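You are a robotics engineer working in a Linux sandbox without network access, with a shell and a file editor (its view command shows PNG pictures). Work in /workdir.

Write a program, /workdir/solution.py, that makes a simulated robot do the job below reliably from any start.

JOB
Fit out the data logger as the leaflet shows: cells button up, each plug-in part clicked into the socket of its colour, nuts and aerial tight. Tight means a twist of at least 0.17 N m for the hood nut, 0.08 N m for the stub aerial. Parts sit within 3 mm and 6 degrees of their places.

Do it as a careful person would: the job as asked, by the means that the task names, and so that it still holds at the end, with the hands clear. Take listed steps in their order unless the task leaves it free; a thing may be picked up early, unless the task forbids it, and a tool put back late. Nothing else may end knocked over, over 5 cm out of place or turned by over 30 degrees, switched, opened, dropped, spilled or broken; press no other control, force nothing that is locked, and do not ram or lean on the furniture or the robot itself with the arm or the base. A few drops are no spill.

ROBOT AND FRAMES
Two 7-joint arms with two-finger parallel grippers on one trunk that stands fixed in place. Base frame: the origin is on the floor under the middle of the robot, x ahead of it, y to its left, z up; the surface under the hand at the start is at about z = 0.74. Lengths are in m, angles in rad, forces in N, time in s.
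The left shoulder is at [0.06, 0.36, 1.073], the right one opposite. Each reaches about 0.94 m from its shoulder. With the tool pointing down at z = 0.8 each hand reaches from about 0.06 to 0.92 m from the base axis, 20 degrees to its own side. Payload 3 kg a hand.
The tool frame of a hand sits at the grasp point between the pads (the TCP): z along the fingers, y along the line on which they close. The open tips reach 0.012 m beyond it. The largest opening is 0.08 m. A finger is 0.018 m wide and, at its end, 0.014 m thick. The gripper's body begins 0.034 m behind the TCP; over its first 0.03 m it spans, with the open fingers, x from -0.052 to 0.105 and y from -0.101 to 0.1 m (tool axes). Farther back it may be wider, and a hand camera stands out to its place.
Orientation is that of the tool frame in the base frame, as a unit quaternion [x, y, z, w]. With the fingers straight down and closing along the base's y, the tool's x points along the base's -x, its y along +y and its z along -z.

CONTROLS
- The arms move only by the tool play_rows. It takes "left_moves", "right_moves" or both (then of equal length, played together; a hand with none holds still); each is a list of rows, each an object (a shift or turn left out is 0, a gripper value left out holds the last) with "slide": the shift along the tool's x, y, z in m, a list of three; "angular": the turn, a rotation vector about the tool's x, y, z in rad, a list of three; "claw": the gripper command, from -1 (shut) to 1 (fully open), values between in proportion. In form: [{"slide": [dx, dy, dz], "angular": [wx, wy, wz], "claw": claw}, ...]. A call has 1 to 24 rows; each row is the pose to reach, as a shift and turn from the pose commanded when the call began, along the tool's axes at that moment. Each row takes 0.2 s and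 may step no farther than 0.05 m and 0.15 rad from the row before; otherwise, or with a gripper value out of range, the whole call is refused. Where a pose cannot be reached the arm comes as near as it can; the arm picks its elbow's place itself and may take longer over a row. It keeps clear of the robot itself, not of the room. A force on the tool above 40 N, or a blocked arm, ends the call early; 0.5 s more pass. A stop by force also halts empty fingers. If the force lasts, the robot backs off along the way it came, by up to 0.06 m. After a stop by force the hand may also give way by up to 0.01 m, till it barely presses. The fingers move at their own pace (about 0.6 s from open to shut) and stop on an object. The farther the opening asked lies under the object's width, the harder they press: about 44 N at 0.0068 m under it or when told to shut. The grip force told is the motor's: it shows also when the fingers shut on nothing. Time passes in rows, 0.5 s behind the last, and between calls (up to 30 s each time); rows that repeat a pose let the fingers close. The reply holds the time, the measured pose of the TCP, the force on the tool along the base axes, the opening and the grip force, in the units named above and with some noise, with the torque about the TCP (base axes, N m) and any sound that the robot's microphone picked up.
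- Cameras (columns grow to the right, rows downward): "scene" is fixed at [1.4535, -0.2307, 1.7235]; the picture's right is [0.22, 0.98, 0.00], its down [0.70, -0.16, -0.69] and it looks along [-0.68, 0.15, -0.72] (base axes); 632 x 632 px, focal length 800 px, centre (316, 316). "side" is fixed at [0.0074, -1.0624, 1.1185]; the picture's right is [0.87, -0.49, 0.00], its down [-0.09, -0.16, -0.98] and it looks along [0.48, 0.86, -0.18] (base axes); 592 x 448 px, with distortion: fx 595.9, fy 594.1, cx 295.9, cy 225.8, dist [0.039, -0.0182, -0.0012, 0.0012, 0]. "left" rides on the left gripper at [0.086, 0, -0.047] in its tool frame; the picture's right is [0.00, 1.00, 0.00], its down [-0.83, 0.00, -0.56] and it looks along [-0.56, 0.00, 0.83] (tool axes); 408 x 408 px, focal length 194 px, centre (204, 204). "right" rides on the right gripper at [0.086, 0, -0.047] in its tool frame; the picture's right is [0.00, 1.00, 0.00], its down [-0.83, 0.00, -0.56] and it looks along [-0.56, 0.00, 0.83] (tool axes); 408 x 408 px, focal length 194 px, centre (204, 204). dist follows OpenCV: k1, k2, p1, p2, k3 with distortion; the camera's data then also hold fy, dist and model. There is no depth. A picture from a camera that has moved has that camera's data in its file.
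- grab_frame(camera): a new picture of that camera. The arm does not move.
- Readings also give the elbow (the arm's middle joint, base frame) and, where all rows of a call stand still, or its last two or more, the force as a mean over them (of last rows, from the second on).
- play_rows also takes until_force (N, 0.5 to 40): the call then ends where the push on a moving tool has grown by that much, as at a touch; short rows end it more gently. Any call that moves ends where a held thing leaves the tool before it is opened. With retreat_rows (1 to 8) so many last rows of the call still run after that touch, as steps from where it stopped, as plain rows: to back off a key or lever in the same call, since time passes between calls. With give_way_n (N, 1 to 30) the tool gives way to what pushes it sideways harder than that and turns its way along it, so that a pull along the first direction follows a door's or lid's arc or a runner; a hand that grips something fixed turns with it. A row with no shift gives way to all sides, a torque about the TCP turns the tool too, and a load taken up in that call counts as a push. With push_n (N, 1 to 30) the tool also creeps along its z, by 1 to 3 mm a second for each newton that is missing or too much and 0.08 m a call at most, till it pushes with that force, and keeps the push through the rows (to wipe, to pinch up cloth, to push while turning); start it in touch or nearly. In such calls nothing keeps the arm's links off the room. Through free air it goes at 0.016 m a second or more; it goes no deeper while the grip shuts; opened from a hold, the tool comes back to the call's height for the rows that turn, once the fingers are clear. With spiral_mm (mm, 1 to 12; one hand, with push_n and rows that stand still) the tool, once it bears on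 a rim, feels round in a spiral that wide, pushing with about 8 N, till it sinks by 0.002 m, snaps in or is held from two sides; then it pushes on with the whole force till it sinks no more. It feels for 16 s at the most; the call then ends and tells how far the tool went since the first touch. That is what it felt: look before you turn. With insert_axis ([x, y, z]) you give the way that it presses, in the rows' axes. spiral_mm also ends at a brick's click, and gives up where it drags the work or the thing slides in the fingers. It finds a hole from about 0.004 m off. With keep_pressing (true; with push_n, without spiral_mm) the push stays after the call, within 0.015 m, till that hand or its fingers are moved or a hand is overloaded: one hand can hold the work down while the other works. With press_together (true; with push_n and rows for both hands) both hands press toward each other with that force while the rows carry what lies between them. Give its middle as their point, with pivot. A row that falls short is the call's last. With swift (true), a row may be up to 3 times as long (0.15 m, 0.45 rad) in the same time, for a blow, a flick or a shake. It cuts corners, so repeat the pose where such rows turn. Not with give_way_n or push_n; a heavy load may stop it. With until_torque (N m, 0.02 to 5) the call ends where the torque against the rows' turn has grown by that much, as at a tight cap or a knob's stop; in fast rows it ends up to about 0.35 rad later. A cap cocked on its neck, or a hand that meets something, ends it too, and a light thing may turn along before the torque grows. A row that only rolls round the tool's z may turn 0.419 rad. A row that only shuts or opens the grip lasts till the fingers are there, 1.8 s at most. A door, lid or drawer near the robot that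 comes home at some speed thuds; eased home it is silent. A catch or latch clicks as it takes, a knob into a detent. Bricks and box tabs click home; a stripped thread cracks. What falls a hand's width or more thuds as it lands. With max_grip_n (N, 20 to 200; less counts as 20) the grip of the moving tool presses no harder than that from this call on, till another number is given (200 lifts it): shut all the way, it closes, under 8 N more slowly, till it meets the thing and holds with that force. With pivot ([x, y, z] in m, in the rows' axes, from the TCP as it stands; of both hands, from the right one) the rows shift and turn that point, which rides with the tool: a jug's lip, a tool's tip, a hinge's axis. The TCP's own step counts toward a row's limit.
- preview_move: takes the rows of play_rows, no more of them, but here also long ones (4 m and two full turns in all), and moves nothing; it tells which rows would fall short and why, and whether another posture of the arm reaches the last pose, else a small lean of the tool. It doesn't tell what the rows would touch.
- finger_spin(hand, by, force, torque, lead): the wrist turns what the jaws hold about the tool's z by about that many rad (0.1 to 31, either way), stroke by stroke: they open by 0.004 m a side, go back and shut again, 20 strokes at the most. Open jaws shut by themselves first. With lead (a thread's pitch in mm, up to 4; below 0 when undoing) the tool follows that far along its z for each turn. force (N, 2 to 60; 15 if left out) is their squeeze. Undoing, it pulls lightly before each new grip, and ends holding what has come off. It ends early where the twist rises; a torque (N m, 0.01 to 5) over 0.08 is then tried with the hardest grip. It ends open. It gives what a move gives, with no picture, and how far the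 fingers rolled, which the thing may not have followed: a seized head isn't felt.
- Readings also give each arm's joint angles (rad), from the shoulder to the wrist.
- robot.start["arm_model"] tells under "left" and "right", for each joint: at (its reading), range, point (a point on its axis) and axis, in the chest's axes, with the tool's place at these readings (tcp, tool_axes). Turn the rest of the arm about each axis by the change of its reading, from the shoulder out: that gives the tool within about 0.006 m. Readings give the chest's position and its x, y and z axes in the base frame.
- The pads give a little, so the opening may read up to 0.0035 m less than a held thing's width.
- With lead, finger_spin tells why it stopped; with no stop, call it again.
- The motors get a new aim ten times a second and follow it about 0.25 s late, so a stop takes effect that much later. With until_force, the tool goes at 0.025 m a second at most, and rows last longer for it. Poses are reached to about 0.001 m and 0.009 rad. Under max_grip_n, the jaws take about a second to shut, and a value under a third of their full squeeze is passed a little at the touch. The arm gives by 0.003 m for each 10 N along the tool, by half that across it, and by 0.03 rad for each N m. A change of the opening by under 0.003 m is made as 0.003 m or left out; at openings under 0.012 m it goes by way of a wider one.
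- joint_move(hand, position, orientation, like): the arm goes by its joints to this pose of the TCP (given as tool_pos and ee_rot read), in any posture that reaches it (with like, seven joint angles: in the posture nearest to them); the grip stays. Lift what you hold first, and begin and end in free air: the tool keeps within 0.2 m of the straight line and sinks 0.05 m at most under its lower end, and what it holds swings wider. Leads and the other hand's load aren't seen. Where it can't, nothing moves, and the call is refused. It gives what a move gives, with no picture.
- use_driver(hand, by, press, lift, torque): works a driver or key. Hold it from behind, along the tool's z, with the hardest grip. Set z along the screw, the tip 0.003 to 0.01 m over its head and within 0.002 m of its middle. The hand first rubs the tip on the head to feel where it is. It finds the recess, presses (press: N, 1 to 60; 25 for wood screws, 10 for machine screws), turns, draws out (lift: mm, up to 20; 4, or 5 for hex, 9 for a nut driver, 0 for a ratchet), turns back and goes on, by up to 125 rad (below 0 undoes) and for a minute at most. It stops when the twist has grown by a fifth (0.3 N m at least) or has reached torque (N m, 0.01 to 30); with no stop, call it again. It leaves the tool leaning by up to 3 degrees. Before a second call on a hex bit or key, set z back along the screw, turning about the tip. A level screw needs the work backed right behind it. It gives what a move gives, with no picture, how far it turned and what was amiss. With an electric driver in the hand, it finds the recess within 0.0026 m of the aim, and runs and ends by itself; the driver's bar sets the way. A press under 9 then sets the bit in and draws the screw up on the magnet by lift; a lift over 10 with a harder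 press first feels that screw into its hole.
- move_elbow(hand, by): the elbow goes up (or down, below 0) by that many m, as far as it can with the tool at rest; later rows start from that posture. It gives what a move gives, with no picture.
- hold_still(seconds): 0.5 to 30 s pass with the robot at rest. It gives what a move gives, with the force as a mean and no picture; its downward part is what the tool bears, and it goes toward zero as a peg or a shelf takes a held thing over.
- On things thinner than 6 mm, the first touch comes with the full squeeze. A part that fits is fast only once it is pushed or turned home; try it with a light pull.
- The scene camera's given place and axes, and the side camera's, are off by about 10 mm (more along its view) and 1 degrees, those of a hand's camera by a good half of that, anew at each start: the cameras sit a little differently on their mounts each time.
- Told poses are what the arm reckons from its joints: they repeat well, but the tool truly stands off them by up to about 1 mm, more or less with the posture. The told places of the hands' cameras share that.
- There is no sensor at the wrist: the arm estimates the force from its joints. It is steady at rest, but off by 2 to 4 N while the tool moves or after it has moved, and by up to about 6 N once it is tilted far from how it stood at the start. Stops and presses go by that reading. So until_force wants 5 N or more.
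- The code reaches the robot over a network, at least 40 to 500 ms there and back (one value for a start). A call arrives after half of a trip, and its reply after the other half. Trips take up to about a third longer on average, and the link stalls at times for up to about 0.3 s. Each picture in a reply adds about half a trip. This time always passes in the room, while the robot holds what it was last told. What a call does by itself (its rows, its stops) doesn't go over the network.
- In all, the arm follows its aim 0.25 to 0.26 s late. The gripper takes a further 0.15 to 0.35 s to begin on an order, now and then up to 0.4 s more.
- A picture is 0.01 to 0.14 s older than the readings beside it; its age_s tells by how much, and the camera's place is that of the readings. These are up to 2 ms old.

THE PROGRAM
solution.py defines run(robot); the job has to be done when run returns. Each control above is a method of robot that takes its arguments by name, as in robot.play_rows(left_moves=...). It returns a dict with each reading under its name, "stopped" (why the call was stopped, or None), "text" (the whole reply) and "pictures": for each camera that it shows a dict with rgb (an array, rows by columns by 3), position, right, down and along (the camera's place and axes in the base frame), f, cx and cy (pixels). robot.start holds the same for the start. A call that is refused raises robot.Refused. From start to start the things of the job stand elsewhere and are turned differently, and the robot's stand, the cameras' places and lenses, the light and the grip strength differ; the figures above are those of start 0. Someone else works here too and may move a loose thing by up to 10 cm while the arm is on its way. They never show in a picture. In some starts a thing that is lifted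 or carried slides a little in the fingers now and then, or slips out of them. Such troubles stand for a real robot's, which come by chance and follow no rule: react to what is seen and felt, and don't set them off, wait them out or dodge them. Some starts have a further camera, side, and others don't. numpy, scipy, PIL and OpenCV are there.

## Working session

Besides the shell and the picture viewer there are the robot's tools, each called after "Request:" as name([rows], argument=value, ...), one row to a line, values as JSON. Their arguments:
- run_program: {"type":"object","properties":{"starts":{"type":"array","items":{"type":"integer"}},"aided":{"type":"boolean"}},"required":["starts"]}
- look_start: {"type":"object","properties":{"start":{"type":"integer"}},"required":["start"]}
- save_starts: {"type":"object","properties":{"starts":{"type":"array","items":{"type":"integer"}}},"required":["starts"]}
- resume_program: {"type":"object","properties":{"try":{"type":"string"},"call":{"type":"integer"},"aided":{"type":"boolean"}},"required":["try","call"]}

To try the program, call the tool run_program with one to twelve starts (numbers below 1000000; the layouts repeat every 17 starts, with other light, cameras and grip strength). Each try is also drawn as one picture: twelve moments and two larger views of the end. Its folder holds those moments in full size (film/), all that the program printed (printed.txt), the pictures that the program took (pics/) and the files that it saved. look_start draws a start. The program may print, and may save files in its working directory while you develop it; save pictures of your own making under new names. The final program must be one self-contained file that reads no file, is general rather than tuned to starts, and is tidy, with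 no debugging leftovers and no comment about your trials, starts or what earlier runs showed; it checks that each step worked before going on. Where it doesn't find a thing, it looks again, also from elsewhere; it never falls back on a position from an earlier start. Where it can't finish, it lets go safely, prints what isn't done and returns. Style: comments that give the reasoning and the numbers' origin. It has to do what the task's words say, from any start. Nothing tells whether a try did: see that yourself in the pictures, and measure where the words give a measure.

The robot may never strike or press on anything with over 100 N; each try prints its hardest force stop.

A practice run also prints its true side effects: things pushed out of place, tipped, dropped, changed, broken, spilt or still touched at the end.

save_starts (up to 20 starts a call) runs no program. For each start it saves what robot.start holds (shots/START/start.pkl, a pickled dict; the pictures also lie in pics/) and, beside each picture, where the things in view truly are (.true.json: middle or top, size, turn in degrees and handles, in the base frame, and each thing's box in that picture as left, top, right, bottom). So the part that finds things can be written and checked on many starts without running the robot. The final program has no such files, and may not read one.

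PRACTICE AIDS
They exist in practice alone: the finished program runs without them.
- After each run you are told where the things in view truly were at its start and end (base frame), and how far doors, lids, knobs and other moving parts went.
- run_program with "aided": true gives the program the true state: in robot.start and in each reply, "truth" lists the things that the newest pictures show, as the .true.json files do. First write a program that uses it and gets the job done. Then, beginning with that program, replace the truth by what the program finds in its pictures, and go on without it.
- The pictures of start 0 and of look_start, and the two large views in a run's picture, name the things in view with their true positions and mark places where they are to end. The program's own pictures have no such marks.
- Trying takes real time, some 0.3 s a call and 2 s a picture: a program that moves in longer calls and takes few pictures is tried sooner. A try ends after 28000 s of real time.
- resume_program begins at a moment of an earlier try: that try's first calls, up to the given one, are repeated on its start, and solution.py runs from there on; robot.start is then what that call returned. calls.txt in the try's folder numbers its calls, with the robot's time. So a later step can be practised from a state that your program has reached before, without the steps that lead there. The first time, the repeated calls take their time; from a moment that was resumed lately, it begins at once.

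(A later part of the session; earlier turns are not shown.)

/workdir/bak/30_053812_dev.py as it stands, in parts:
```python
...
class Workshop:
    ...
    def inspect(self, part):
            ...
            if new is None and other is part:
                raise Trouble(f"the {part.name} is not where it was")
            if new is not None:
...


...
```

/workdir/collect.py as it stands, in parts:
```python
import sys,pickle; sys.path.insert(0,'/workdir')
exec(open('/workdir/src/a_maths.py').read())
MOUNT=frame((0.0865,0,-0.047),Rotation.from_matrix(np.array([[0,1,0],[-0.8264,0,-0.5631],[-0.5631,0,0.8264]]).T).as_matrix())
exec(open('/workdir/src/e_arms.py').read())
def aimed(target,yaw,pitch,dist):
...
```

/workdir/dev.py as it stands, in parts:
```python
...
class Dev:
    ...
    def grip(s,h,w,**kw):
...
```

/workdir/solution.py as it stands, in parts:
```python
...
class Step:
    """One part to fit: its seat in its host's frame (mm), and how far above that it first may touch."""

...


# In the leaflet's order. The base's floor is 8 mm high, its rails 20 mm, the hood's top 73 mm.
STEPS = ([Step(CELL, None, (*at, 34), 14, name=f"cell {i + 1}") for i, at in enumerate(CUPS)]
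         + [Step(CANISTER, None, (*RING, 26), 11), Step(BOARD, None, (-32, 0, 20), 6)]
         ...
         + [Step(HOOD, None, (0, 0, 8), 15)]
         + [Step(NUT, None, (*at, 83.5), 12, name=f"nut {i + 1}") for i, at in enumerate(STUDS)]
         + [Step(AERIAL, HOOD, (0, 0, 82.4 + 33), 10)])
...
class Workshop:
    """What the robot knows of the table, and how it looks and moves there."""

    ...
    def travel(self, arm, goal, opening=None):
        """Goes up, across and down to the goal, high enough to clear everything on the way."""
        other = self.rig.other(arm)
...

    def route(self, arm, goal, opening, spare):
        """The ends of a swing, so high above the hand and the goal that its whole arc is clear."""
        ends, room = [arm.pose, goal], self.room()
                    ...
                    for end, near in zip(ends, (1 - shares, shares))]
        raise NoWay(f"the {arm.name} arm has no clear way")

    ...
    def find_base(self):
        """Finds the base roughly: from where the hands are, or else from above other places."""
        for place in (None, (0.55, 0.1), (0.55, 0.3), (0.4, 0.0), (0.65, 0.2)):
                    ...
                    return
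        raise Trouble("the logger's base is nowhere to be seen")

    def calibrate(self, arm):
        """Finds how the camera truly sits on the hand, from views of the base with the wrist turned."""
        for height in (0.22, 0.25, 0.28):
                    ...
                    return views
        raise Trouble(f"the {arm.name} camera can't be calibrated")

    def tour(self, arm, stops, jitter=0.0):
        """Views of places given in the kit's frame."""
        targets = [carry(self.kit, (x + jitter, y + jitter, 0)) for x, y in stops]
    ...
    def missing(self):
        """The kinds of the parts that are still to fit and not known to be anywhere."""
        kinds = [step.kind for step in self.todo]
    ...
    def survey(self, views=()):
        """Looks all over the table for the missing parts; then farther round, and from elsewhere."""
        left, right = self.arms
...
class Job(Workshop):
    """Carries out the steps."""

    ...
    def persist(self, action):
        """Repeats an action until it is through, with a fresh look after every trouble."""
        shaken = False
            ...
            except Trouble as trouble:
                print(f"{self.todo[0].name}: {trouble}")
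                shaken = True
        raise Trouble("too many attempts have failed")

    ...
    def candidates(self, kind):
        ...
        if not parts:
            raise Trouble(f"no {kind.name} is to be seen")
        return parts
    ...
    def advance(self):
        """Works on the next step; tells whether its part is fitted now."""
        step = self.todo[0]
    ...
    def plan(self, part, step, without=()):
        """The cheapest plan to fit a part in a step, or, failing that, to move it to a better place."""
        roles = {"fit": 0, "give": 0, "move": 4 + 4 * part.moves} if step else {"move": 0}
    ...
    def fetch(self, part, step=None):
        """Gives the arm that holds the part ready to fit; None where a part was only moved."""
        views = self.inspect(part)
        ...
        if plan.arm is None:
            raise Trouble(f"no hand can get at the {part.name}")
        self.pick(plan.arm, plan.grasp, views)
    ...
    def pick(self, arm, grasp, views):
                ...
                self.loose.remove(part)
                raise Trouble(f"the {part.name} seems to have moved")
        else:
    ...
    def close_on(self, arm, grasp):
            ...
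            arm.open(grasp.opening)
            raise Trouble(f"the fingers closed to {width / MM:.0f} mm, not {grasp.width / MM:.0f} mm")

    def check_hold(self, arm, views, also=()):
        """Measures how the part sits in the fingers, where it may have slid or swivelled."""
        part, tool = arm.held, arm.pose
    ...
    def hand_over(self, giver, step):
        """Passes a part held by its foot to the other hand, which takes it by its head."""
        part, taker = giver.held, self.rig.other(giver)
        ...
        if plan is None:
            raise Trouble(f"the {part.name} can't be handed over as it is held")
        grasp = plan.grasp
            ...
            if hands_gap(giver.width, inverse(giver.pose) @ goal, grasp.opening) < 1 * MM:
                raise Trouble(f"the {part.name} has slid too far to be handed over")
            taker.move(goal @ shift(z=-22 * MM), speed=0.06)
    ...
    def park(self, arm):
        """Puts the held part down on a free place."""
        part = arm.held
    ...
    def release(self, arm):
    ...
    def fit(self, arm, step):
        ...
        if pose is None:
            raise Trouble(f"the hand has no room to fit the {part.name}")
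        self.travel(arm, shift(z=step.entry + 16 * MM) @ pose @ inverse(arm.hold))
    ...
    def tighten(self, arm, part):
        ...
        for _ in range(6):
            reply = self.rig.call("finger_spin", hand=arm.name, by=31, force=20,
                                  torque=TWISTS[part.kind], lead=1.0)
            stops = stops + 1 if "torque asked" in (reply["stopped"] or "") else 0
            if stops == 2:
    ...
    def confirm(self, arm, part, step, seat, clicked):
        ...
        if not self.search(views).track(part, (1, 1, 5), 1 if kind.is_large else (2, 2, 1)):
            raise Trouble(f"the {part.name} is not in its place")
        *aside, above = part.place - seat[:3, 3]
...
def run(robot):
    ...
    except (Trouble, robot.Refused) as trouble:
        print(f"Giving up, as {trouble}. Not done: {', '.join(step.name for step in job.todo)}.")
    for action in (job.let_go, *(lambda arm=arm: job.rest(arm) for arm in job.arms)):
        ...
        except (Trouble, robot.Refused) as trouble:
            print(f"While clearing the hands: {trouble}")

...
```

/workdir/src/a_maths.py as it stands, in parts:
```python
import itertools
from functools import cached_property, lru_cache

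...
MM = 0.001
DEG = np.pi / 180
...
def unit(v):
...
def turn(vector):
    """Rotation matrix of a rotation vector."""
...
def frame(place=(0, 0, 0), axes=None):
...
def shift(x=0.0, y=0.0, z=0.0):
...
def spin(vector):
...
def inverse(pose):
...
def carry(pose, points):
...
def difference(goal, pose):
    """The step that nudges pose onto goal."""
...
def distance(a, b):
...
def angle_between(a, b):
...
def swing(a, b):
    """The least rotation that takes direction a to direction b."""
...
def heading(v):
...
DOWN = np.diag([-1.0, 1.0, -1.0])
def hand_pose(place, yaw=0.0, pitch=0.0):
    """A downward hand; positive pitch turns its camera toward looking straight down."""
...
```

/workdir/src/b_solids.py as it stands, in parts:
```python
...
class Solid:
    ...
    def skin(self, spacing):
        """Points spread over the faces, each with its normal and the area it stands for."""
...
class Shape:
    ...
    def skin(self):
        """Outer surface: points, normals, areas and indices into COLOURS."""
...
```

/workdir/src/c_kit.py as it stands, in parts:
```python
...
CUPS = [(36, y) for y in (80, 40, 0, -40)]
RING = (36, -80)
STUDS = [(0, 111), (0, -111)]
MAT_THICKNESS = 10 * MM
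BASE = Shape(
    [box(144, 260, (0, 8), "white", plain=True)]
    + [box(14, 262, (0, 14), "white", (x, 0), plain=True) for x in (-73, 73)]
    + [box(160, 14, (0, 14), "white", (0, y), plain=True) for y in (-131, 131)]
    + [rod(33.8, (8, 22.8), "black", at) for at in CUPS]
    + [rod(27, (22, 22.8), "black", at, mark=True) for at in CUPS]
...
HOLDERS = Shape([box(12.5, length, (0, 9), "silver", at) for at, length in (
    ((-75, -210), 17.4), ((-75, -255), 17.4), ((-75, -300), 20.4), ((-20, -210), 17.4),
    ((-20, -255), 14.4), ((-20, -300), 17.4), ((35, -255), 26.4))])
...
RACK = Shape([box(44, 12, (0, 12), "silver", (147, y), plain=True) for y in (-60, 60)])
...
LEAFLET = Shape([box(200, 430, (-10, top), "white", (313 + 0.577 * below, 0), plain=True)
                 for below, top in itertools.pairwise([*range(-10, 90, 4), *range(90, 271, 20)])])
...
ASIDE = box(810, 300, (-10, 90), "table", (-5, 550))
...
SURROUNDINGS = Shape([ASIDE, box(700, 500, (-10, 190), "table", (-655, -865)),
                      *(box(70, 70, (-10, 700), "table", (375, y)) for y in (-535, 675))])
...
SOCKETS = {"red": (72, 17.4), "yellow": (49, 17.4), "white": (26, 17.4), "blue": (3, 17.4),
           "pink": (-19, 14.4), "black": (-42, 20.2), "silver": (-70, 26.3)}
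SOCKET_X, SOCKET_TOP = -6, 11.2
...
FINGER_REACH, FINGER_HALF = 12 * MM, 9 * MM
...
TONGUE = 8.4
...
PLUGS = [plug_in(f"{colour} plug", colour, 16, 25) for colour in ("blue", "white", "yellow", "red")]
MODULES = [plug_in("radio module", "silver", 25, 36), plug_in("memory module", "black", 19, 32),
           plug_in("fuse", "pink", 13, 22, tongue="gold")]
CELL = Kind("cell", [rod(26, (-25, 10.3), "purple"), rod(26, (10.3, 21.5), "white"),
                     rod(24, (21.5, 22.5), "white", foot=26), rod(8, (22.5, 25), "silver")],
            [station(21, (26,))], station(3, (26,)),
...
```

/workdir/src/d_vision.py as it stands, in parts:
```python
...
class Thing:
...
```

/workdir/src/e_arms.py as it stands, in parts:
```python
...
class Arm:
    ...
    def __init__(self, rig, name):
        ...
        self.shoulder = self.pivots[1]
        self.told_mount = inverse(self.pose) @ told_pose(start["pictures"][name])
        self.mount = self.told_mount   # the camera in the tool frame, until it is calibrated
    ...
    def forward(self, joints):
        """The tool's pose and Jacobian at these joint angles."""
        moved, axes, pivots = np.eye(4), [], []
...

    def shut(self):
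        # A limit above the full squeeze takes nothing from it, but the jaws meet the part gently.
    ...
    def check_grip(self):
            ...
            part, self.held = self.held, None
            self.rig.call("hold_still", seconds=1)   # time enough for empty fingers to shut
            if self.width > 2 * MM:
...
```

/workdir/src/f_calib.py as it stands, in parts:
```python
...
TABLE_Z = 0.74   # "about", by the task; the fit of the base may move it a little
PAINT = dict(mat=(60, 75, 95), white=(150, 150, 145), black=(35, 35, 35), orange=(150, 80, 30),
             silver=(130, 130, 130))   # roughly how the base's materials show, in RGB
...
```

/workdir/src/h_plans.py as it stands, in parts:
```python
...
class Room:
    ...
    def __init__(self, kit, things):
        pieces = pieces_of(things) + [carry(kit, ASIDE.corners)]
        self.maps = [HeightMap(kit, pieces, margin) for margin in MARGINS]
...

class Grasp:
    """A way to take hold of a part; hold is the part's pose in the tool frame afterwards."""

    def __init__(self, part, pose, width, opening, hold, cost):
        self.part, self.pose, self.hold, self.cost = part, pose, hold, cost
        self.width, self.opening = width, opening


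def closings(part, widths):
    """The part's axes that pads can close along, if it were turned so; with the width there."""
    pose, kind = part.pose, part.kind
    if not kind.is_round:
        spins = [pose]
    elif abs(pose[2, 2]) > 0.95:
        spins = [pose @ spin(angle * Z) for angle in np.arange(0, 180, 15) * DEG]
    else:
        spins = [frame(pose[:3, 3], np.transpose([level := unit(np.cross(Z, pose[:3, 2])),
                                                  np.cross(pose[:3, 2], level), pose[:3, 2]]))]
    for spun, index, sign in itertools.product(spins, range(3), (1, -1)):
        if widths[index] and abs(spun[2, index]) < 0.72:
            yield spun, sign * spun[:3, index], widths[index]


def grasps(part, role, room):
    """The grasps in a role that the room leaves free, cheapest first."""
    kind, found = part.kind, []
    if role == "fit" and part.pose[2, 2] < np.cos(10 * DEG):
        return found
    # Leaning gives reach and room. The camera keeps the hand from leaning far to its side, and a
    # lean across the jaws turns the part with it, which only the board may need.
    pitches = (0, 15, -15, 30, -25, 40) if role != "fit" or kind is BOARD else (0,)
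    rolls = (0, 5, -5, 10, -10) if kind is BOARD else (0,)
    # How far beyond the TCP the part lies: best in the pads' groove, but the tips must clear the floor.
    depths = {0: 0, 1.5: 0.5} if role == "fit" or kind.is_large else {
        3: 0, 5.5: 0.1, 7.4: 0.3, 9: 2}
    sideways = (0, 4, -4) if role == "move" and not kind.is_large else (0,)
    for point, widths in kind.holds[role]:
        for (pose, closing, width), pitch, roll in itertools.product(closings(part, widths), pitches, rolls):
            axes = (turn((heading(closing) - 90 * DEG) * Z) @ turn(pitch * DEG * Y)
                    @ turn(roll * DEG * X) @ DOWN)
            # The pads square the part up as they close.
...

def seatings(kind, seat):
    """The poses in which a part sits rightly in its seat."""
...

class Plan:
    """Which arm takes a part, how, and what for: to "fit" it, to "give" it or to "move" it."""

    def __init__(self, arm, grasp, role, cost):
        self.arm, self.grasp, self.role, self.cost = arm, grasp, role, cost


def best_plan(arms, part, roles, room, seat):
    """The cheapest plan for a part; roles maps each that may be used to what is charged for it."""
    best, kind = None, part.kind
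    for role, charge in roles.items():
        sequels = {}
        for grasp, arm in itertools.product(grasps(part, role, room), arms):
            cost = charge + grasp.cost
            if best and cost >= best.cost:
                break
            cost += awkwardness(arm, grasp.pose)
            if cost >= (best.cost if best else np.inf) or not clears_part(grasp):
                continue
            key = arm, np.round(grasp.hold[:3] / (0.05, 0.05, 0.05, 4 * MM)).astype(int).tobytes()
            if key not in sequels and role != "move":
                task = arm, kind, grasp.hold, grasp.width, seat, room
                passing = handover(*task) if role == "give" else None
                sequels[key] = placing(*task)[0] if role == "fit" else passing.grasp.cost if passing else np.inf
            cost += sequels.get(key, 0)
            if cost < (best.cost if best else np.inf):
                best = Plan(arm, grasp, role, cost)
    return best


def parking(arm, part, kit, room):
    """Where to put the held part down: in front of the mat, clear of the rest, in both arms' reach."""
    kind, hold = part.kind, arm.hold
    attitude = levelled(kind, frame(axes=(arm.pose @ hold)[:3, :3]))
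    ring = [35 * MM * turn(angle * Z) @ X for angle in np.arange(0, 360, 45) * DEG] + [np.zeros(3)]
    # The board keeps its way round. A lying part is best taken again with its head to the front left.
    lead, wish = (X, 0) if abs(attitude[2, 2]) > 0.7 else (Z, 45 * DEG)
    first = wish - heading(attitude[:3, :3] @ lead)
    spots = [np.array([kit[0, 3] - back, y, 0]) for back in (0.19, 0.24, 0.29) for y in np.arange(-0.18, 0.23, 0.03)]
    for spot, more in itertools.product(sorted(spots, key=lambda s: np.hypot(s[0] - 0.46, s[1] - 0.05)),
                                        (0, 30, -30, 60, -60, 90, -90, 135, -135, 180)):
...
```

```bash
cd /workdir && python - <<'E'
def sub(f,a,b,n=1):
    s=open(f).read(); assert s.count(a)>=1,(f,a); assert n==0 or s.count(a)==n,(f,a,s.count(a)); open(f,'w').write(s.replace(a,b))
f='src/h_plans.py'
sub(f,'pieces = pieces_of(things) + [carry(kit, ASIDE.corners)]','pieces = pieces_of([*things, Thing(SURROUNDINGS, kit)])')
s=open(f).read()
a=s.index('class Grasp:'); b=s.index('def seatings')
s=s[:a]+'''class Grasp:
    """A way to take hold of a part; hold is the part's pose in the tool frame afterwards.

    The fingers may close by the slack further than the width: the pads give, and a round part
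    sinks into their groove.
    """

    def __init__(self, part, pose, width, opening, hold, cost, slack=4 * MM):
        self.part, self.pose, self.hold, self.cost = part, pose, hold, cost
        self.width, self.opening, self.slack = width, opening, slack


def clears(part, hand, opening):
    """Whether the open hand, as it comes down, stays off the very part that it is to take."""
    back, corners = inverse(part.pose), part.shape.corners
    for height in (0, 6 * MM, 14 * MM):
        points = hand_at(back @ shift(z=height) @ hand, opening)
        points = points[np.all((points > corners.min(0) - MM) & (points < corners.max(0) + MM), 1)]
        if len(points) and part.shape.gap(points).min() < 0.7 * MM:
            return False
    return True


def closings(part, widths):
    """The part's axes that pads can close along, if it were turned so; with the width there."""
    pose, kind = part.pose, part.kind
    if not kind.is_round:
        spins = [pose]
    elif abs(pose[2, 2]) > 0.95:
        spins = [pose @ spin(angle * Z) for angle in np.arange(0, 180, 15) * DEG]
    else:
        level = unit(np.cross(Z, pose[:3, 2]))
        spins = [frame(pose[:3, 3], np.transpose([level, np.cross(pose[:3, 2], level), pose[:3, 2]]))]
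    for spun, index, sign in itertools.product(spins, range(3), (1, -1)):
        if widths[index] and abs(spun[2, index]) < 0.72:
            yield spun, sign * spun[:3, index], widths[index]


def closing_hand(closing, pitch, roll=0.0):
    """The axes of a downward hand that closes along a direction, leaning by so much."""
    return turn((heading(closing) - 90 * DEG) * Z) @ turn(pitch * Y) @ turn(roll * X) @ DOWN


def fine_choices(kind, role):
    """Small variations of a grasp, cheapest first: (cost, the part's place between the pads, play)."""
    # How far beyond the TCP the part lies: best in the pads' groove, but the tips must clear the floor.
    if kind.is_large:
        depths = {0: 0, 1.5: 0.5, 3: 1, 4.5: 2}
    else:
        depths = {0: 0, 1.5: 0.5} if role == "fit" else {3: 0, 5.5: 0.1, 7.4: 0.3, 9: 2}
    sideways = (0, 4, -4, 7, -7) if role == "move" and not kind.is_large else (0,)
    return sorted(((charge + abs(aside) / 7 + 0.7 * (play < 9), np.array([aside, 0, depth]) * MM, play * MM)
                   for (depth, charge), aside, play in itertools.product(depths.items(), sideways, (9, 5))),
                  key=lambda choice: choice[0])


def grasps(part, role, room):
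    """The grasps in a role that the room leaves free."""
    kind, choices = part.kind, fine_choices(part.kind, role)
    if role == "fit" and part.pose[2, 2] < np.cos((35 if kind.is_large else 10) * DEG):
        return
    # Leaning gives reach and room. The camera keeps the hand from leaning far to its side, and a
    # lean across the jaws turns the part with it, which only the board may need.
    pitches = (0, 15, -15, 30, -25, 40) if role != "fit" or kind.is_large else (0,)
    rolls = (0, 5, -5, 10, -10) if kind is BOARD else (0,)
    for point, widths in kind.holds[role]:
        for (pose, closing, width), pitch, roll in itertools.product(closings(part, widths), pitches, rolls):
            axes = closing_hand(closing, pitch * DEG, roll * DEG)
            # The pads square the part up as they close.
            squared = axes.T @ swing(closing, axes[:, 1]) @ pose[:3, :3]
            axis, best = squared[:, 2], None
            if role == "give" and axis[2] < -0.3:
                continue
            # A hand that closes on the foot must pass the wider body above it.
            widest = width + 4 * MM * (role == "give" and not kind.is_round)
            for cost, at, play in choices:
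                cost += abs(pitch) / 30 + abs(roll) / 5 + 8 * abs(point[1]) + 0.5 * (width == widths[2])
                if best and cost >= best.cost:
                    break
                if role == "give":
                    at = at + axis * (FINGER_HALF * abs(axis[0]) + FINGER_REACH * max(axis[2], 0) - at @ axis)
                hand, opening = frame(carry(pose, point) - axes @ at, axes), widest + play
                cost += room.crowding(hand_at(hand, opening)) if opening <= WIDEST else np.inf
                if cost < (best.cost if best else np.inf) and clears(part, hand, opening):
                    best = Grasp(part, hand, width, opening, frame(at - squared @ point, squared), cost)
            if best:
                yield best


def odd_grasps(part, room):
    """Grasps on whatever stands free of a part that is hemmed in, found by trying at random."""
    points, normals = carry(part.pose, part.shape.skin[0]), part.shape.skin[1] @ part.pose[:3, :3].T
    for index in CHANCE.choice(np.flatnonzero(abs(normals[:, 2]) < 0.72), 2500):
        skew, pitch, roll = CHANCE.normal(size=3) * (10, 20, 12) * DEG
        axes = closing_hand(turn(skew * Z) @ normals[index] * CHANCE.choice((1, -1)), pitch, roll)
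        local = (points - points[index]) @ axes + CHANCE.uniform((-9, 0, 0), (9, 0, 9)) * MM
        between = np.flatnonzero((abs(local[:, 0]) < FINGER_HALF) & (abs(local[:, 2] - 2 * MM) < 8 * MM))
        across = local[between, 1]
        touches = [between[across > across.max() - MM], between[across < across.min() + MM]]
        front, back = (local[touch].mean(0) for touch in touches)
        facings = [normals[touch].mean(0) @ axes * sign for touch, sign in zip(touches, (1, -1))]
        # Friction holds where the two touches face each other to within about 25 degrees.
        slant = max(angle_between(direction, Y) for direction in (*facings, front - back))
        width = across.max() - across.min()
        opening, centre = width + CHANCE.choice((5, 9)) * MM, (front + back) / 2
        if slant > 25 * DEG or width < 5 * MM or opening > WIDEST:
            continue
        hand = frame(points[index] + axes @ (centre * Y - local[index]), axes)
        hold = inverse(hand) @ part.pose
        lever = np.linalg.norm(carry(hold, part.shape.middle) - centre * (1, 0, 1))
        cost = (np.hypot(pitch, roll) / (30 * DEG) + slant / (10 * DEG) + lever / (10 * MM)
                + max(0, centre[2] / MM - 6) + abs(centre[0]) / (5 * MM) + 0.7 * (opening < width + 7 * MM)
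                + room.crowding(hand_at(hand, opening)))
        if cost < np.inf and clears(part, hand, opening):
            yield Grasp(part, hand, width, opening, hold, cost, slack=width - 4 * MM)


'''+s[b:]
a=s.index('class Plan:')
s=s[:a]+'''class Plan:
    """Which arm takes a part, how, and what for.

    The role is to "fit" it, to "give" it to the other hand, to "move" it to a better place, or to
    "free" it for that by an odd grasp. A plan without an arm stands for there being none.
    """

    def __init__(self, arm=None, grasp=None, role=None, cost=np.inf):
        self.arm, self.grasp, self.role, self.cost = arm, grasp, role, cost


def sequel(arm, grasp, role, seat, room):
    """What it costs to bring the part from this grasp into its seat."""
    task = arm, grasp.part.kind, grasp.hold, grasp.width, seat, room
    if role == "give":
        passing = handover(*task)
        return passing.grasp.cost if passing else np.inf
    return placing(*task)[0] if role == "fit" else 0


def best_plan(arms, part, roles, room, seat):
    """The cheapest plan for a part; roles maps each that may be used to what is charged for it."""
    best = Plan()
    for role, charge in roles.items():
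        if charge >= best.cost:
            continue
        options, sequels = odd_grasps(part, room) if role == "free" else grasps(part, role, room), {}
        for grasp, arm in itertools.product(sorted(options, key=lambda grasp: grasp.cost), arms):
            if charge + grasp.cost >= best.cost:
                break
            cost = charge + grasp.cost + awkwardness(arm, grasp.pose)
            # Holds that are nearly the same have the same sequel.
            key = arm, np.round(grasp.hold[:3] / (0.05, 0.05, 0.05, 4 * MM)).astype(int).tobytes()
            if cost < best.cost and key not in sequels:
                sequels[key] = sequel(arm, grasp, role, seat, room)
            if cost + sequels.get(key, 0) < best.cost:
                best = Plan(arm, grasp, role, cost + sequels[key])
    return best


def parking(arm, kit, room):
    """The hand's pose to put its part down: in front of the mat, clear of the rest, in both arms' reach."""
    kind, hold, table = arm.held.kind, arm.hold, kit[2, 3] - MAT_THICKNESS
    ring = np.array([35 * MM * turn(angle * Z) @ X for angle in np.arange(0, 360, 45) * DEG] + [np.zeros(3)])
    spots = sorted(((kit[0, 3] - back, y, 0) for back in (0.19, 0.24, 0.29) for y in np.arange(-0.18, 0.23, 0.03)),
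                   key=lambda spot: np.hypot(spot[0] - 0.46, spot[1] - 0.05))
    as_held = frame(axes=(arm.pose @ hold)[:3, :3])
    for attitude in (levelled(kind, as_held), as_held):
        # The board keeps its way round. A lying part is best taken again with its head to the front left.
        lead, wish = (X, 0) if abs(attitude[2, 2]) > 0.7 else (Z, 45 * DEG)
        first = wish - heading(attitude[:3, :3] @ lead)
        lowest = min(carry(attitude, kind.shape.corners)[:, 2].min(),
                     hand_at(attitude @ inverse(hold), arm.width + 10 * MM)[:, 2].min())
        for spot, more in itertools.product(spots, (0, 30, -30, 60, -60, 90, -90, 135, -135, 180)):
            pose = shift(z=table - lowest) @ frame(spot) @ spin((first + more * DEG) * Z) @ attitude
            hand, around = pose @ inverse(hold), carry(pose, kind.shape.bulk) + ring[:, None]
            if (room.maps[0].under(around).max() < table + 2 * MM and awkwardness(arm, hand) < np.inf
                    and room.crowding(hand_at(shift(z=3 * MM) @ hand, arm.width + 10 * MM)) < 1):
                return hand
    raise Trouble(f"there is no free place for the {kind.name}")
'''
open(f,'w').write(s)
E
cat > src/i_job.py <<'E'


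# ---------------------------------------------------------------- the workplace

class Step:
    """One part to fit: its seat in its host's frame (mm), and how far above that it first may touch."""

    def __init__(self, kind, host, place, entry, yaw=0, name=None):
        self.kind, self.host, self.entry, self.name = kind, host, entry * MM, name or kind.name
        self.seat = frame(np.array(place) * MM, turn(yaw * DEG * Z))
        self.clicks = host is BOARD


# In the leaflet's order. The base's floor is 8 mm high, its rails 20 mm, the hood's top 73 mm.
STEPS = ([Step(CELL, None, (*at, 34), 14, name=f"cell {i + 1}") for i, at in enumerate(CUPS)]
         + [Step(CANISTER, None, (*RING, 26), 11), Step(BOARD, None, (-32, 0, 20), 6)]
         + [Step(kind, BOARD, (SOCKET_X, SOCKETS[kind.colour][0],
                               SOCKET_TOP - TONGUE - kind.shape.corners[:, 2].min() / MM), TONGUE, 90)
            for kind in PLUGS + MODULES]
         + [Step(HOOD, None, (0, 0, 8), 15)]
         + [Step(NUT, None, (*at, 83.5), 12, name=f"nut {i + 1}") for i, at in enumerate(STUDS)]
         + [Step(AERIAL, HOOD, (0, 0, 82.4 + 33), 10)])


class Workshop:
    """What the robot knows of the table, and how it looks and moves there."""

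    def __init__(self, robot):
        self.rig = Rig(robot)
        self.arms = self.rig.arms
        self.base = None
        self.loose, self.fitted = [], []   # the fitted parts are in the order of STEPS
        self.gone = []       # parts that have left their places and are yet to be looked for
        self.phantoms = []   # parts that proved not to be where they seemed

    @property
    def kit(self):
        return self.base.pose

    def things(self, without=()):
        """Everything that is known to stand on the table."""
        fixed = [Thing(shape, self.kit) for shape in (HOLDERS, RACK, LEAFLET)]
        return [thing for thing in [self.base, *fixed, *self.fitted, *self.loose] if thing not in without]

    def room(self, without=()):
        return Room(self.kit, self.things(without) + self.gone)

    def search(self, views, sought=(), also=()):
        if not views:
            raise Trouble("no hand can look there")
        inside = list(itertools.takewhile(lambda part: part.kind is not HOOD, self.fitted))
        known = self.things([*sought, self.base, *inside] if inside != self.fitted else sought)
        floors = [carry(self.kit, solid.corners) for solid in BASE.solids[:1] + RACK.solids]
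        floors += [part.pieces()[0] for part in known if isinstance(part, Part) and part.kind.is_large]
        return Search(views, self.kit, known + list(also), HeightMap(self.kit, floors))

    # ------------------------------------------------------------ moving

    def travel(self, arm, goal, opening=None):
        """Takes a hand to the goal, after sending the other aside if that may be in the way."""
        other = self.rig.other(arm)
        nearest = max(other.side * arm.pose[1, 3], other.side * goal[1, 3])
        # A hand is 0.2 m wide, and its forearm needs room too.
        if not other.held and other.side * other.pose[1, 3] < min(nearest + 0.36, 0.45):
            self.rest(other)
        self.carry_over(arm, goal, opening)

    def carry_over(self, arm, goal, opening=None):
        """Swings to the goal; if the robot refuses that, by a detour or higher up."""
        upright = hand_pose(goal[:3, 3] + (0, 0.05 * arm.side, 0.05), lean_and_yaw(goal)[1])
        for detour, spare in ((None, 0), (upright, 0), (None, 0.04), (self.rest_pose(arm), 0), (None, 0.09)):
            if detour is not None:
                with suppress(NoWay):
                    self.hop(arm, detour)
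            with suppress(Refusal):
                return self.hop(arm, goal, opening, spare)
        raise NoWay(f"every move of the {arm.name} arm was refused")

    def hop(self, arm, goal, opening=None, spare=0.0):
        """Goes up, across and down to the goal, high enough to clear everything on the way."""
        first, last = self.route(arm, goal, opening, spare)
        if distance(first, arm.pose) > 1 * MM:
            arm.move(first)
        if opening is not None:
            arm.open(opening)
        if not is_near(last, arm.pose, 2 * MM):
            arm.swing_to(last)
        if distance(last, goal) > 1 * MM:
            arm.feel_to(goal)

    def route(self, arm, goal, opening, spare):
        """The ends of a swing, so high above the hand and the goal that its whole arc is clear."""
        ends, room, shares = [arm.pose, goal], self.room(), np.linspace(0, 1, 40)
        points = hand_at(np.eye(4), max(arm.width, opening or 0))
        if arm.held:
            points = np.vstack([points, carry(arm.hold, arm.held.shape.bulk)])
        for _ in range(8):
            first, last = (arm.solve(end) for end in ends)
            if last is None:
                break
            postures = np.linspace(arm.read("joint angles") if first is None else first, last, len(shares))
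            poses = [arm.forward(joints)[0] for joints in postures]
            # Where the arm's present posture stands in for the first end's, that lies higher.
            higher = (ends[0][2, 3] - poses[0][2, 3]) * (1 - shares) * (first is None)
            lifts = np.array([room.lift(carry(pose, points)) for pose in poses]) + spare - higher
            if lifts.max() < 0:
                return ends
            # Each end rises by what is missing near it.
            ends = [shift(z=np.max((lifts + 4 * MM) * np.minimum(2 * near, 1), initial=0)) @ end
                    for end, near in zip(ends, (1 - shares, shares))]
        raise NoWay(f"the {arm.name} arm has no clear way")

    @staticmethod
    def rest_pose(arm):
        return hand_pose((0.34, 0.47 * arm.side, 1.0))

    def rest(self, arm):
        self.carry_over(arm, self.rest_pose(arm), None if arm.held else WIDEST)

    # ------------------------------------------------------------ looking

    def look(self, arm):
        self.rig.call("hold_still", seconds=0.5)   # the arm is still settling when a move returns
        return View(arm, self.rig.robot.grab_frame(camera=arm.name)["pictures"][arm.name])

    def view_of(self, arm, target, eye, yaw=None):
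        """Looks at the target from the eye, or from nearer the shoulder; gives one view or none."""
        room = self.room()
        yaws = np.arange(-180, 180, 30) * DEG if yaw is None else [yaw]
        now = arm.wound_yaw(arm.pose)
        for retreat in np.arange(0, 0.3, 0.03):
            options = []
            for turned, pitch in itertools.product(yaws, np.array([30, 15, 0, -15, -30]) * DEG):
                pose = hand_pose((0, 0, 0), turned, pitch)
                pose[:3, 3] = eye + retreat * unit(arm.shoulder - eye) - (pose @ arm.mount)[:3, 3]
                x, y, depth = carry(inverse(pose @ arm.mount), target)
                # The fingers fill the picture from 0.3 of the focal length below its middle.
                if abs(x) < 0.65 * depth and -0.7 * depth < y < 0.12 * depth:
                    cost = np.hypot(x, y + 0.2 * depth) / depth + abs(pitch) + abs(arm.wound_yaw(pose) - now)
                    options.append((cost, pose))
            for _, pose in sorted(options, key=lambda option: option[0]):
                if room.lift(hand_at(pose, WIDEST)) < -8 * MM and awkwardness(arm, pose) < np.inf:
                    with suppress(NoWay):
                        self.travel(arm, pose, WIDEST)
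                        return [self.look(arm)]
                    break
        return []

    def look_round(self, part, scale=1.0):
        """Views of a part's place from three sides, at so many times the nearest useful distance."""
        target = carry(part.pose, part.kind.sign.middle)
        arm, scale = self.arms[int(target[1] < 0)], scale + 0.6 * part.kind.is_large
        return [view for offset in ((-0.06, 0.06, 0.125), (0.03, 0, 0.135), (-0.06, -0.06, 0.125))
                for view in self.view_of(arm, target, target + scale * np.array(offset))]

    def tour(self, arm, stops, jitter):
        """Views of places given in the kit's frame."""
        targets = [carry(self.kit, (x + jitter, y + jitter, 0)) for x, y in stops]
        return [view for target in targets
                for view in self.view_of(arm, target, target + (-0.08 + 2 * jitter, 0, 0.23), 0)]

    def find_base(self):
        """Finds the base roughly: from where the hands are, or else from above other places."""
        for place in (None, (0.55, 0.25), (0.55, 0.45), (0.4, 0.15), (0.65, 0.35)):
            for arm in self.arms:
                if place:
                    arm.swing_to(hand_pose((place[0], arm.side * place[1], 1.07), pitch=10 * DEG))
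                match, pose = rough_kit(self.look(arm))
                if match > BASE_MATCH:
                    self.base = Thing(BASE, pose)
                    return
        raise Trouble("the logger's base is nowhere to be seen")

    def calibrate(self, arm):
        """Finds how the camera truly sits on the hand, from views of the base with the wrist turned."""
        for height in (0.22, 0.25, 0.28):
            views, middle = [], self.base.place
            for yaw in np.array([-100, -50, 50, 0]) * DEG * arm.side:
                views += self.view_of(arm, middle, middle + height * Z - 0.07 * turn(yaw * Z) @ X, yaw)
            if len(views) >= 3:
                rough_mount(arm, views)
                match, pose = max(map(rough_kit, views), key=lambda found: found[0])
                base = Thing(BASE, pose)
                if match > BASE_MATCH and fit_mount(arm, base, views) < 0.6:   # a right fit leaves 0.3 px
                    self.base = base
                    return views
        raise Trouble(f"the {arm.name} camera can't be calibrated")

    def missing(self):
        """The kinds of the parts that are still to fit and not known to be anywhere."""
        kinds = [step.kind for step in STEPS[len(self.fitted):]]
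        for part in self.loose + [arm.held for arm in self.arms if arm.held]:
            kinds.remove(part.kind)
        return kinds

    def gather(self, views, middle, reach):
        """Books the missing parts that show in the views; a faint one has to pass a closer look."""
        for _ in range(4):
            if not self.missing():
                return
            found = self.search(views).find(self.missing(), middle, reach, self.phantoms)
            if not found:
                return
            self.loose += found
            for part in found:
                if part.quality < 0.22:
                    self.inspect(part)

    def survey(self, views=()):
        """Looks all over the table for the missing parts; then farther round, and from elsewhere."""
        left, right = self.arms
        views = list(views)
        for jitter in (0, 0.04, -0.04):
            if not self.missing():
                return
            views += self.tour(left, [(0.05, 0.3), (-0.05, 0.24), (0.1, 0.03), (-0.17, 0.05)], jitter)
            views += self.tour(right, [(-0.13, -0.18), (0.02, -0.18), (0.17, -0.2), (0.17, -0.36),
                                       (0.02, -0.37), (-0.13, -0.37)], jitter)
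            if jitter:
                views += self.tour(right, [(-0.27, -0.4), (-0.27, -0.18), (0, -0.04)], jitter)
                views += self.tour(left, [(0, 0.1), (-0.27, 0.1), (-0.22, 0.3)], jitter)
            self.gather(views, carry(self.kit, (-0.05, -0.04, 0)), (0.34, 0.5))
            views = views[-6:]
        if self.missing():
            self.phantoms.clear()   # one of them may have been there after all

    def seek_gone(self):
        """Looks for each part that has gone round the place where it would have landed."""
        while self.gone:
            part = self.gone[0]
            air = HeightMap(self.kit, pieces_of(self.things())).air(carry(part.pose, part.shape.bulk))
            part.pose = shift(z=-max(air, 0)) @ part.pose
            views = self.look_round(part, 1.7)
            self.gone.remove(part)
            self.gather(views, part.place, 0.15)

    def inspect(self, part):
        """Takes a close look at a part and its neighbours. Gives the views; none if it is not there."""
        views, target = self.look_round(part), carry(part.pose, part.kind.sign.middle)
        near = [part] + [other for other in self.loose if other is not part and not other.kind.is_large
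                         and distance(other.pose, part.pose) < 70 * MM]
        found, seen = self.search(views, near).find([other.kind for other in near], target, 90 * MM), []
        for other, new in sorted(itertools.product(near, found), key=lambda two: distance(two[0].pose, two[1].pose)):
            if new.kind is other.kind and other not in seen and new not in seen:
                other.pose, other.quality = new.pose, new.quality
                seen += [other, new]
        # A part in a cup or a socket is mostly hidden, which only tracking allows for.
        if part in seen or self.search(views, [part]).track(part, 2, 3) > 1.5 * presence(part.kind):
            return views
        self.loose.remove(part)
        self.phantoms.append(Part(part.kind, part.pose))
        return []
E
cat > src/j_job.py <<'E'


# ---------------------------------------------------------------- the job

# The twist to reach in N m: half as much again as asked for, since the wrist only estimates it.
TWISTS = {NUT: 0.25, AERIAL: 0.12}
# Push fits take up to about 25 N, and the force reads up to 6 N off; over 40 N the robot backs away.
FIRM = 32


class Seating:
    """A part that stands in its seat but is not known to be home, and how it got there."""

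    def __init__(self, arm, seat, clicks):
        self.arm, self.part, self.seat, self.clicks = arm, arm.held, seat, clicks
        self.hand = seat @ inverse(arm.hold)
        self.felt_home = False


class Job(Workshop):
    """Carries out the steps."""

    def __init__(self, robot):
        super().__init__(robot)
        self.seating = None   # of the part that was fitted last, until it is confirmed
        self.doubted = None   # where a last look lately failed to see a part

    @property
    def todo(self):
        return STEPS[len(self.fitted) - bool(self.seating):]

    def run(self):
        self.find_base()
        self.survey([view for arm in self.arms for view in self.calibrate(arm)])
        self.persist(self.secure_board)
        while self.todo:
            self.persist(self.advance)

    def persist(self, action):
        """Repeats an action until it is through, with a fresh look after every trouble."""
        shaken = False
        for _ in range(14):
            try:
                if shaken:
                    self.let_go()
                    self.seek_gone()
                    self.survey()
                    shaken = False
                if action():
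                    return
            except Trouble as trouble:
                print(f"{self.todo[0].name}: {trouble}")
                self.gone += [trouble.gone] if trouble.gone else []
                shaken = True
        raise Trouble("too many attempts have failed")

    def let_go(self):
        for arm in self.arms:
            if arm.held:
                self.park(arm)

    def clear_hands(self):
        """Puts down what is held and takes the hands out of the way, as far as that can be done."""
        for action in (self.let_go, *(partial(self.rest, arm) for arm in self.arms)):
            try:
                action()
            except Trouble as trouble:
                print(f"While clearing the hands: {trouble}")

    def seat_of(self, step):
        host = next((part for part in self.fitted if part.kind is step.host), self.base)
        return host, host.pose @ step.seat

    def candidates(self, kind):
        parts = [part for part in self.loose if part.kind is kind]
        if not parts:
            raise Trouble(f"no {kind.name} is to be seen")
        return parts

    def secure_board(self):
        """Brings the board nearer if, once the cells stand in the way, no hand could take it well."""
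        board = self.candidates(BOARD)[0]
        *before, step = STEPS[:[step.kind for step in STEPS].index(BOARD) + 1]
        used = [part for part in self.loose if part.kind in (CELL, CANISTER, BOARD)]
        room = Room(self.kit, self.things(used) + [Part(s.kind, self.kit @ s.seat) for s in before])
        plan = best_plan(self.arms, board, {"fit": 0}, room, self.kit @ step.seat)
        if plan.arm and (plan.grasp.cost < 3.5 or board.moves):
            return True
        self.fetch(board)
        return False

    def advance(self):
        """Works on the next step; tells whether its part is fitted now."""
        step = self.todo[0]
        if self.seating:
            self.drive_home(step)
        else:
            # What has fallen onto the logger is cleared away first.
            strays = [part for part in self.loose
                      if BASE.solids[0].gap(carry(inverse(self.kit), part.place) * (1, 1, 0)) < 10 * MM]
            parts = strays[:1] or self.candidates(step.kind)
            part = parts[0] if len(parts) == 1 else min(parts, key=lambda part: self.plan(part, step).cost)
            arm = self.fetch(part, step if part.kind is step.kind else None)
            if not arm:
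                return False
            self.fit(arm, step)
        self.confirm(step)
        return True

    # ------------------------------------------------------------ taking parts

    def plan(self, part, step, without=()):
        """The cheapest plan to fit a part in a step, or, failing that, to move it to a better place."""
        # Moving a part is a detour, and all the more so if it has not helped before.
        detour = 4 + 4 * part.moves if step else 0
        roles = {**({"fit": 0, "give": 0} if step else {}), "move": detour, "free": detour + 4}
        return best_plan(self.arms, part, roles, self.room([part, *without]), step and self.seat_of(step)[1])

    def in_the_way(self, part, step, cost):
        """The neighbour whose removal makes the part cheaper to get than that cost, if any."""
        def gap(other):
            return other.shape.gap(carry(inverse(other.pose), part.place)).item()

        near = sorted((other for other in self.loose
                       if other is not part and other.moves < 2 and gap(other) < 0.12), key=gap)[:6]
        efforts = [self.plan(other, None).cost + 4 + 4 * other.moves + 6 * other.kind.is_large for other in near]
        totals = [effort + self.plan(part, step, [other]).cost if effort < cost else np.inf
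                  for effort, other in zip(efforts, near)]
        if min(totals, default=np.inf) < cost:
            return near[np.argmin(totals)]
        # Where no single one helps, they go one by one.
        return next((other for effort, other in zip(efforts, near) if effort < cost == np.inf), None)

    def fetch(self, part, step=None):
        """Gives the arm that holds the part ready to fit; None where a part was only moved."""
        views, plan = self.size_up(part, step)
        neighbour = self.in_the_way(part, step, plan.cost) if plan.cost > 7 else None
        if neighbour:
            views, plan = self.size_up(neighbour, None)
        if not plan.arm:
            raise Trouble(f"no hand can get at the {part.name}")
        self.pick(plan.arm, plan.grasp, views)
        if plan.role in ("move", "free"):
            self.park(plan.arm)
            return None
        return self.hand_over(plan.arm, step) if plan.role == "give" else plan.arm

    def size_up(self, part, step):
        views = self.inspect(part)
        if not views:
            raise Trouble(f"the {part.name} is not where it was", part)
        return views, self.plan(part, step)

    def pick(self, arm, grasp, views):
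        part = grasp.part
        on_part, before = inverse(part.pose) @ grasp.pose, part.pose
        self.travel(arm, shift(z=40 * MM) @ grasp.pose, grasp.opening)
        # A last look shows whether someone has moved the part, and this posture's own small error.
        last = self.look(arm)
        search = self.search([last], [part])
        if search.track(part, (2, 2, 0.4), (0.1, 0.1, 3)) > 0.05 and distance(part.pose, before) < 4 * MM:
            fit_edges(part, [*views, last], leeway((2, 2, 0.3), (0.1, 0.1, 3)), search.known, (1.5,))
        else:
            part.pose = before
            # A part that was found in the same place again is merely hard to see from here.
            if self.doubted is None or distance(self.doubted, before) > 3 * MM:
                self.doubted = before
                self.loose.remove(part)
                raise Trouble(f"the {part.name} seems to have moved", part)
        goal = part.pose @ on_part
        goal[2, 3] = grasp.pose[2, 3]
        # The arm's own error is the same along one line, so the second move takes it out.
        arm.move(shift(z=22 * MM) @ goal, speed=0.06)
        arm.feel_to(goal)
        self.close_on(arm, grasp)
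        self.loose.remove(part)
        arm.take(part, grasp.hold)
        arm.move(shift(z=25 * MM) @ arm.pose, speed=0.06)

    def close_on(self, arm, grasp):
        arm.shut()
        width = arm.width
        if not -grasp.slack < width - grasp.width < 3 * MM:
            arm.open(grasp.opening)
            raise Trouble(f"the fingers closed to {width / MM:.0f} mm, not {grasp.width / MM:.0f} mm")

    def check_hold(self, arm, views, also=()):
        """Measures how the part sits in the fingers, where it may have slid or swivelled."""
        part, tool, hold = arm.held, arm.pose, arm.hold
        search = self.search(views, also=also)
        # A slight swivel is more likely an error of the picture: then only the shift is taken.
        for swivel in (3 if part.kind.is_large else 8, 0.3):
            part.pose = tool @ hold
            if search.track(part, (1.5, 0.2, 3), (0.3, swivel, 0.3), tool[:3, :3]) > presence(part.kind):
                arm.hold = inverse(tool) @ part.pose
            if np.linalg.norm(difference(arm.hold, hold)[3:]) > (1.5 if part.kind.is_large else 5) * DEG:
                break
        part.pose = tool @ arm.hold

    def hand_over(self, giver, step):
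        """Passes a part held by its foot to the other hand, which takes it by its head."""
        part, taker = giver.held, self.rig.other(giver)
        plan = handover(giver, part.kind, giver.hold, giver.width, self.seat_of(step)[1], self.room())
        if plan is None:
            raise Trouble(f"the {part.name} can't be handed over as it is held")
        grasp = plan.grasp
        self.travel(giver, plan.offer)
        ready = grasp.pose @ shift(z=-45 * MM)
        self.carry_over(taker, shift(y=taker.side * 0.09) @ ready, grasp.opening)
        taker.move(ready)
        try:
            views = [self.look(giver), self.look(taker)]
            self.check_hold(giver, views, [view.hand for view in views])
            goal = giver.pose @ giver.hold @ inverse(grasp.hold)
            if hands_gap(giver.width, inverse(giver.pose) @ goal, grasp.opening) < 1 * MM:
                raise Trouble(f"the {part.name} has slid too far to be handed over")
            taker.move(goal @ shift(z=-22 * MM), speed=0.06)
            taker.feel_to(goal)
            self.close_on(taker, grasp)
            giver.held = None
            taker.take(part, grasp.hold)
            giver.open(giver.width + 18 * MM)
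        finally:
            taker.move(taker.pose @ shift(z=-50 * MM), speed=0.1)
            giver.move(shift(y=giver.side * 0.1) @ giver.pose)
        return taker

    def park(self, arm):
        """Puts the held part down on a free place."""
        part = arm.held
        self.travel(arm, shift(z=30 * MM) @ parking(arm, self.kit, self.room()))
        self.check_hold(arm, [self.look(arm)])
        goal = parking(arm, self.kit, self.room())
        self.travel(arm, shift(z=12 * MM) @ goal)
        arm.move(shift(z=-3 * MM) @ goal, until_force=TOUCH)
        part.pose, part.moves = arm.pose @ arm.hold, part.moves + 1
        self.loose.append(part)
        arm.release()

    # ------------------------------------------------------------ fitting parts

    def fit(self, arm, step):
        """Brings the held part into its seat, pushes or turns it home and lets go."""
        part, clicks = arm.held, self.rig.clicks
        for _ in range(3):
            seat = self.aim(arm, step)
            if self.insert(arm, step, seat @ inverse(arm.hold)):
                break
            arm.withdraw()
        else:
            raise Trouble(f"the {part.name} finds no way in")
        part.pose, self.seating, arm.held = seat, Seating(arm, seat, clicks), None
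        self.fitted.append(part)
        if part.kind in TWISTS:
            self.tighten(arm, TWISTS[part.kind])
        else:
            arm.release()

    def aim(self, arm, step):
        """Holds the part above its seat and looks at both; gives the seat as seen from there."""
        part, (host, seat) = arm.held, self.seat_of(step)
        _, seat = placing(arm, part.kind, arm.hold, arm.width, seat, self.room())
        if seat is None:
            raise Trouble(f"the hand has no room to fit the {part.name}")
        self.travel(arm, shift(z=step.entry + 16 * MM) @ seat @ inverse(arm.hold))
        view = self.look(arm)
        self.check_hold(arm, [view])
        # Seen from this very posture, the host is off by the same millimetre as the hand.
        seen = Thing(host.shape, host.pose)
        fit_edges(seen, [view], leeway((1, 1, 0.3), (0.05, 0.05, 0.4)), [part, *self.things([host])])
        return seen.pose @ inverse(host.pose) @ seat

    def insert(self, arm, step, goal):
        """Lowers the hand to the goal, feeling for the hole and pushing; tells whether the part is in."""
        def depth():
            return step.entry - (arm.pose[2, 3] - goal[2, 3])

        clicks = self.rig.clicks
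        arm.move(shift(z=step.entry + 6 * MM) @ goal, speed=0.04)
        arm.move(shift(z=-1 * MM) @ goal, until_force=TOUCH)
        # On a rim the pads give by a millimetre at the first touch, and by two under a firm push.
        for on_rim, trust in ((1.3 * MM, 0.5), (2.5 * MM, 1), (2.5 * MM, 0)):
            if depth() < on_rim:
                arm.feel_round()
            if step.kind in TWISTS:
                if depth() > 2.5 * MM:
                    break
                continue
            # Feeling round drags the hand aside, so the hole lies between there and the aim.
            aside = (arm.pose - goal)[:2, 3] * (1 - trust)
            arm.push(shift(*aside) @ goal, 15 if step.kind.is_large else FIRM)
            if self.rig.clicks > clicks or not step.clicks and depth() > step.entry - 2 * MM:
                return True
        return depth() > 2.5 * MM

    def tighten(self, arm, twist):
        """Turns a nut or the aerial until the twist rises, then tries it again in a harder grip."""
        tight = False
        try:
            for _ in range(7):   # a call turns by some 16 rad, and a nut needs 38
                why = self.rig.call("finger_spin", hand=arm.name, by=1 if tight else 31,
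                                    force=45 if tight else 28, torque=twist, lead=1.0)
                if tight and "torque asked" in why:
                    return
                if "no room" in why:
                    break
                tight = "torque asked" in why
                arm.unwind()
            raise Trouble("it doesn't get tight")
        finally:
            arm.release()

    def drive_home(self, step):
        """Works a part the rest of the way in where it stands; pulling it out could lift its host."""
        seating = self.seating
        arm, part = seating.arm, seating.part
        if part.kind in TWISTS:
            self.rest(arm)   # by that way the arm comes back in a fresh posture
            self.travel(arm, shift(z=30 * MM) @ seating.hand, 2 * part.shape.corners[:, 0].max() + 10 * MM)
            arm.feel_to(shift(z=part.place[2] - seating.seat[2, 3]) @ seating.hand)
            self.tighten(arm, TWISTS[part.kind])
        else:
            top = carry(seating.seat, part.shape.corners[:, 2].max() * Z)
            goal = hand_pose(top + FINGER_REACH * Z, lean_and_yaw(seating.hand)[1])
            self.travel(arm, shift(z=step.entry + 10 * MM) @ goal, 0)
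            arm.move(goal, until_force=TOUCH)
            arm.push(goal, FIRM + 2)
            seating.felt_home = arm.pose[2, 3] < goal[2, 3] + 2.2 * MM
            arm.withdraw()

    def confirm(self, step):
        """Makes sure that the part is home: by its click, or else by looking."""
        seating = self.seating
        part, seat = seating.part, seating.seat

        def errors(views):
            """Whether the part is off its seat, and whether it stands too high."""
            part.pose = seat
            quality = self.search(views, [part]).track(part, (1, 1, 5), 1 if large else (2, 2, 1))
            *aside, above = part.place - seat[:3, 3]
            tilted = angle_between(part.pose[:3, 2], seat[:3, 2]) > 5 * DEG
            return quality < presence(part.kind) or np.hypot(*aside) > 3 * MM or tilted, above > 2.5 * MM

        large = part.kind.is_large
        if not (step.clicks and self.rig.clicks > seating.clicks):
            views = [self.look(seating.arm)]
            # One view will do for a small part that looks right.
            off, high = errors(views)
            if large or off or high:
                off, high = errors(views + self.look_round(part))
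            if off or high and large:
                self.seating = None
                raise Trouble(f"the {part.name} is not in its place", self.fitted.pop())
            if (high or step.clicks) and not seating.felt_home:
                raise Trouble(f"the {part.name} is not home yet")
        part.pose = frame((*part.place[:2], seat[2, 3]), swing(part.pose[:3, 2], Z) @ part.pose[:3, :3])
        self.seating = None


def run(robot):
    job = Job(robot)
    try:
        job.run()
    except Trouble as trouble:
        print(f"Giving up, as {trouble}. Not done: {', '.join(step.name for step in job.todo)}.")
    finally:
        if job.base:
            job.clear_hands()
E
python - <<'E'
def sub(f,a,b,n=1):
    s=open(f).read(); assert s.count(a)>=1,(f,a); assert n==0 or s.count(a)==n,(f,a,s.count(a)); open(f,'w').write(s.replace(a,b))
sub('/workdir/src/a_maths.py','from functools import cached_property, lru_cache','from contextlib import suppress\nfrom functools import cached_property, lru_cache, partial')
sub('/workdir/src/f_calib.py','PAINT = dict(','BASE_MATCH = 0.35   # the base matches its drawing by 0.4 to 0.7, other things by 0.25 at most\nPAINT = dict(')
sub('/workdir/src/e_arms.py','''    def shut(self):''','''    def release(self):
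        self.open(self.width + 10 * MM)
        self.withdraw()

    def shut(self):''')
E
mv src/i_job.py src/i_shop.py; python -c "import lib"; cat t9.py | head -30
```

```text
from lib import *
ALL=[s.kind for s in STEPS]
def desc(p):
    if p.arm is None: return 'NONE'
    g=p.grasp; l,y=lean_and_yaw(g.pose)
    return f'{p.arm.name[0]} {p.role:4} cost {p.cost:.1f}/{g.cost:.1f} yaw {y/DEG:.0f} lean {np.linalg.norm(l)/DEG:.0f} w {g.width*1000:.0f}/{g.opening*1000:.0f} z {g.pose[2,3]:.4f}'
for n in map(int,sys.argv[1:]):
    kit,rig,vs=calibrated(n)
    J=Job(rig.robot); J.base=Thing(BASE,rig.kit)
    J.loose=[Part(ALL[i],p) for i,p in pickle.load(open(f'v/found{n}.pkl','rb'))]
    print('start',n)
    for step in STEPS:
        t0=time.time()
        plans=[(J.plan(p,step),p) for p in J.candidates(step.kind)]
        plan,part=min(plans,key=lambda x:x[0].cost)
        nb=J.in_the_way(part,step,plan.cost) if plan.cost>7 else None
        print(f'  {step.name[:10]:10}',desc(plan),nb.name if nb else '',f'{time.time()-t0:.1f}s')
        J.loose.remove(part); part.pose=J.seat_of(step)[1]; J.fitted.append(part)
```

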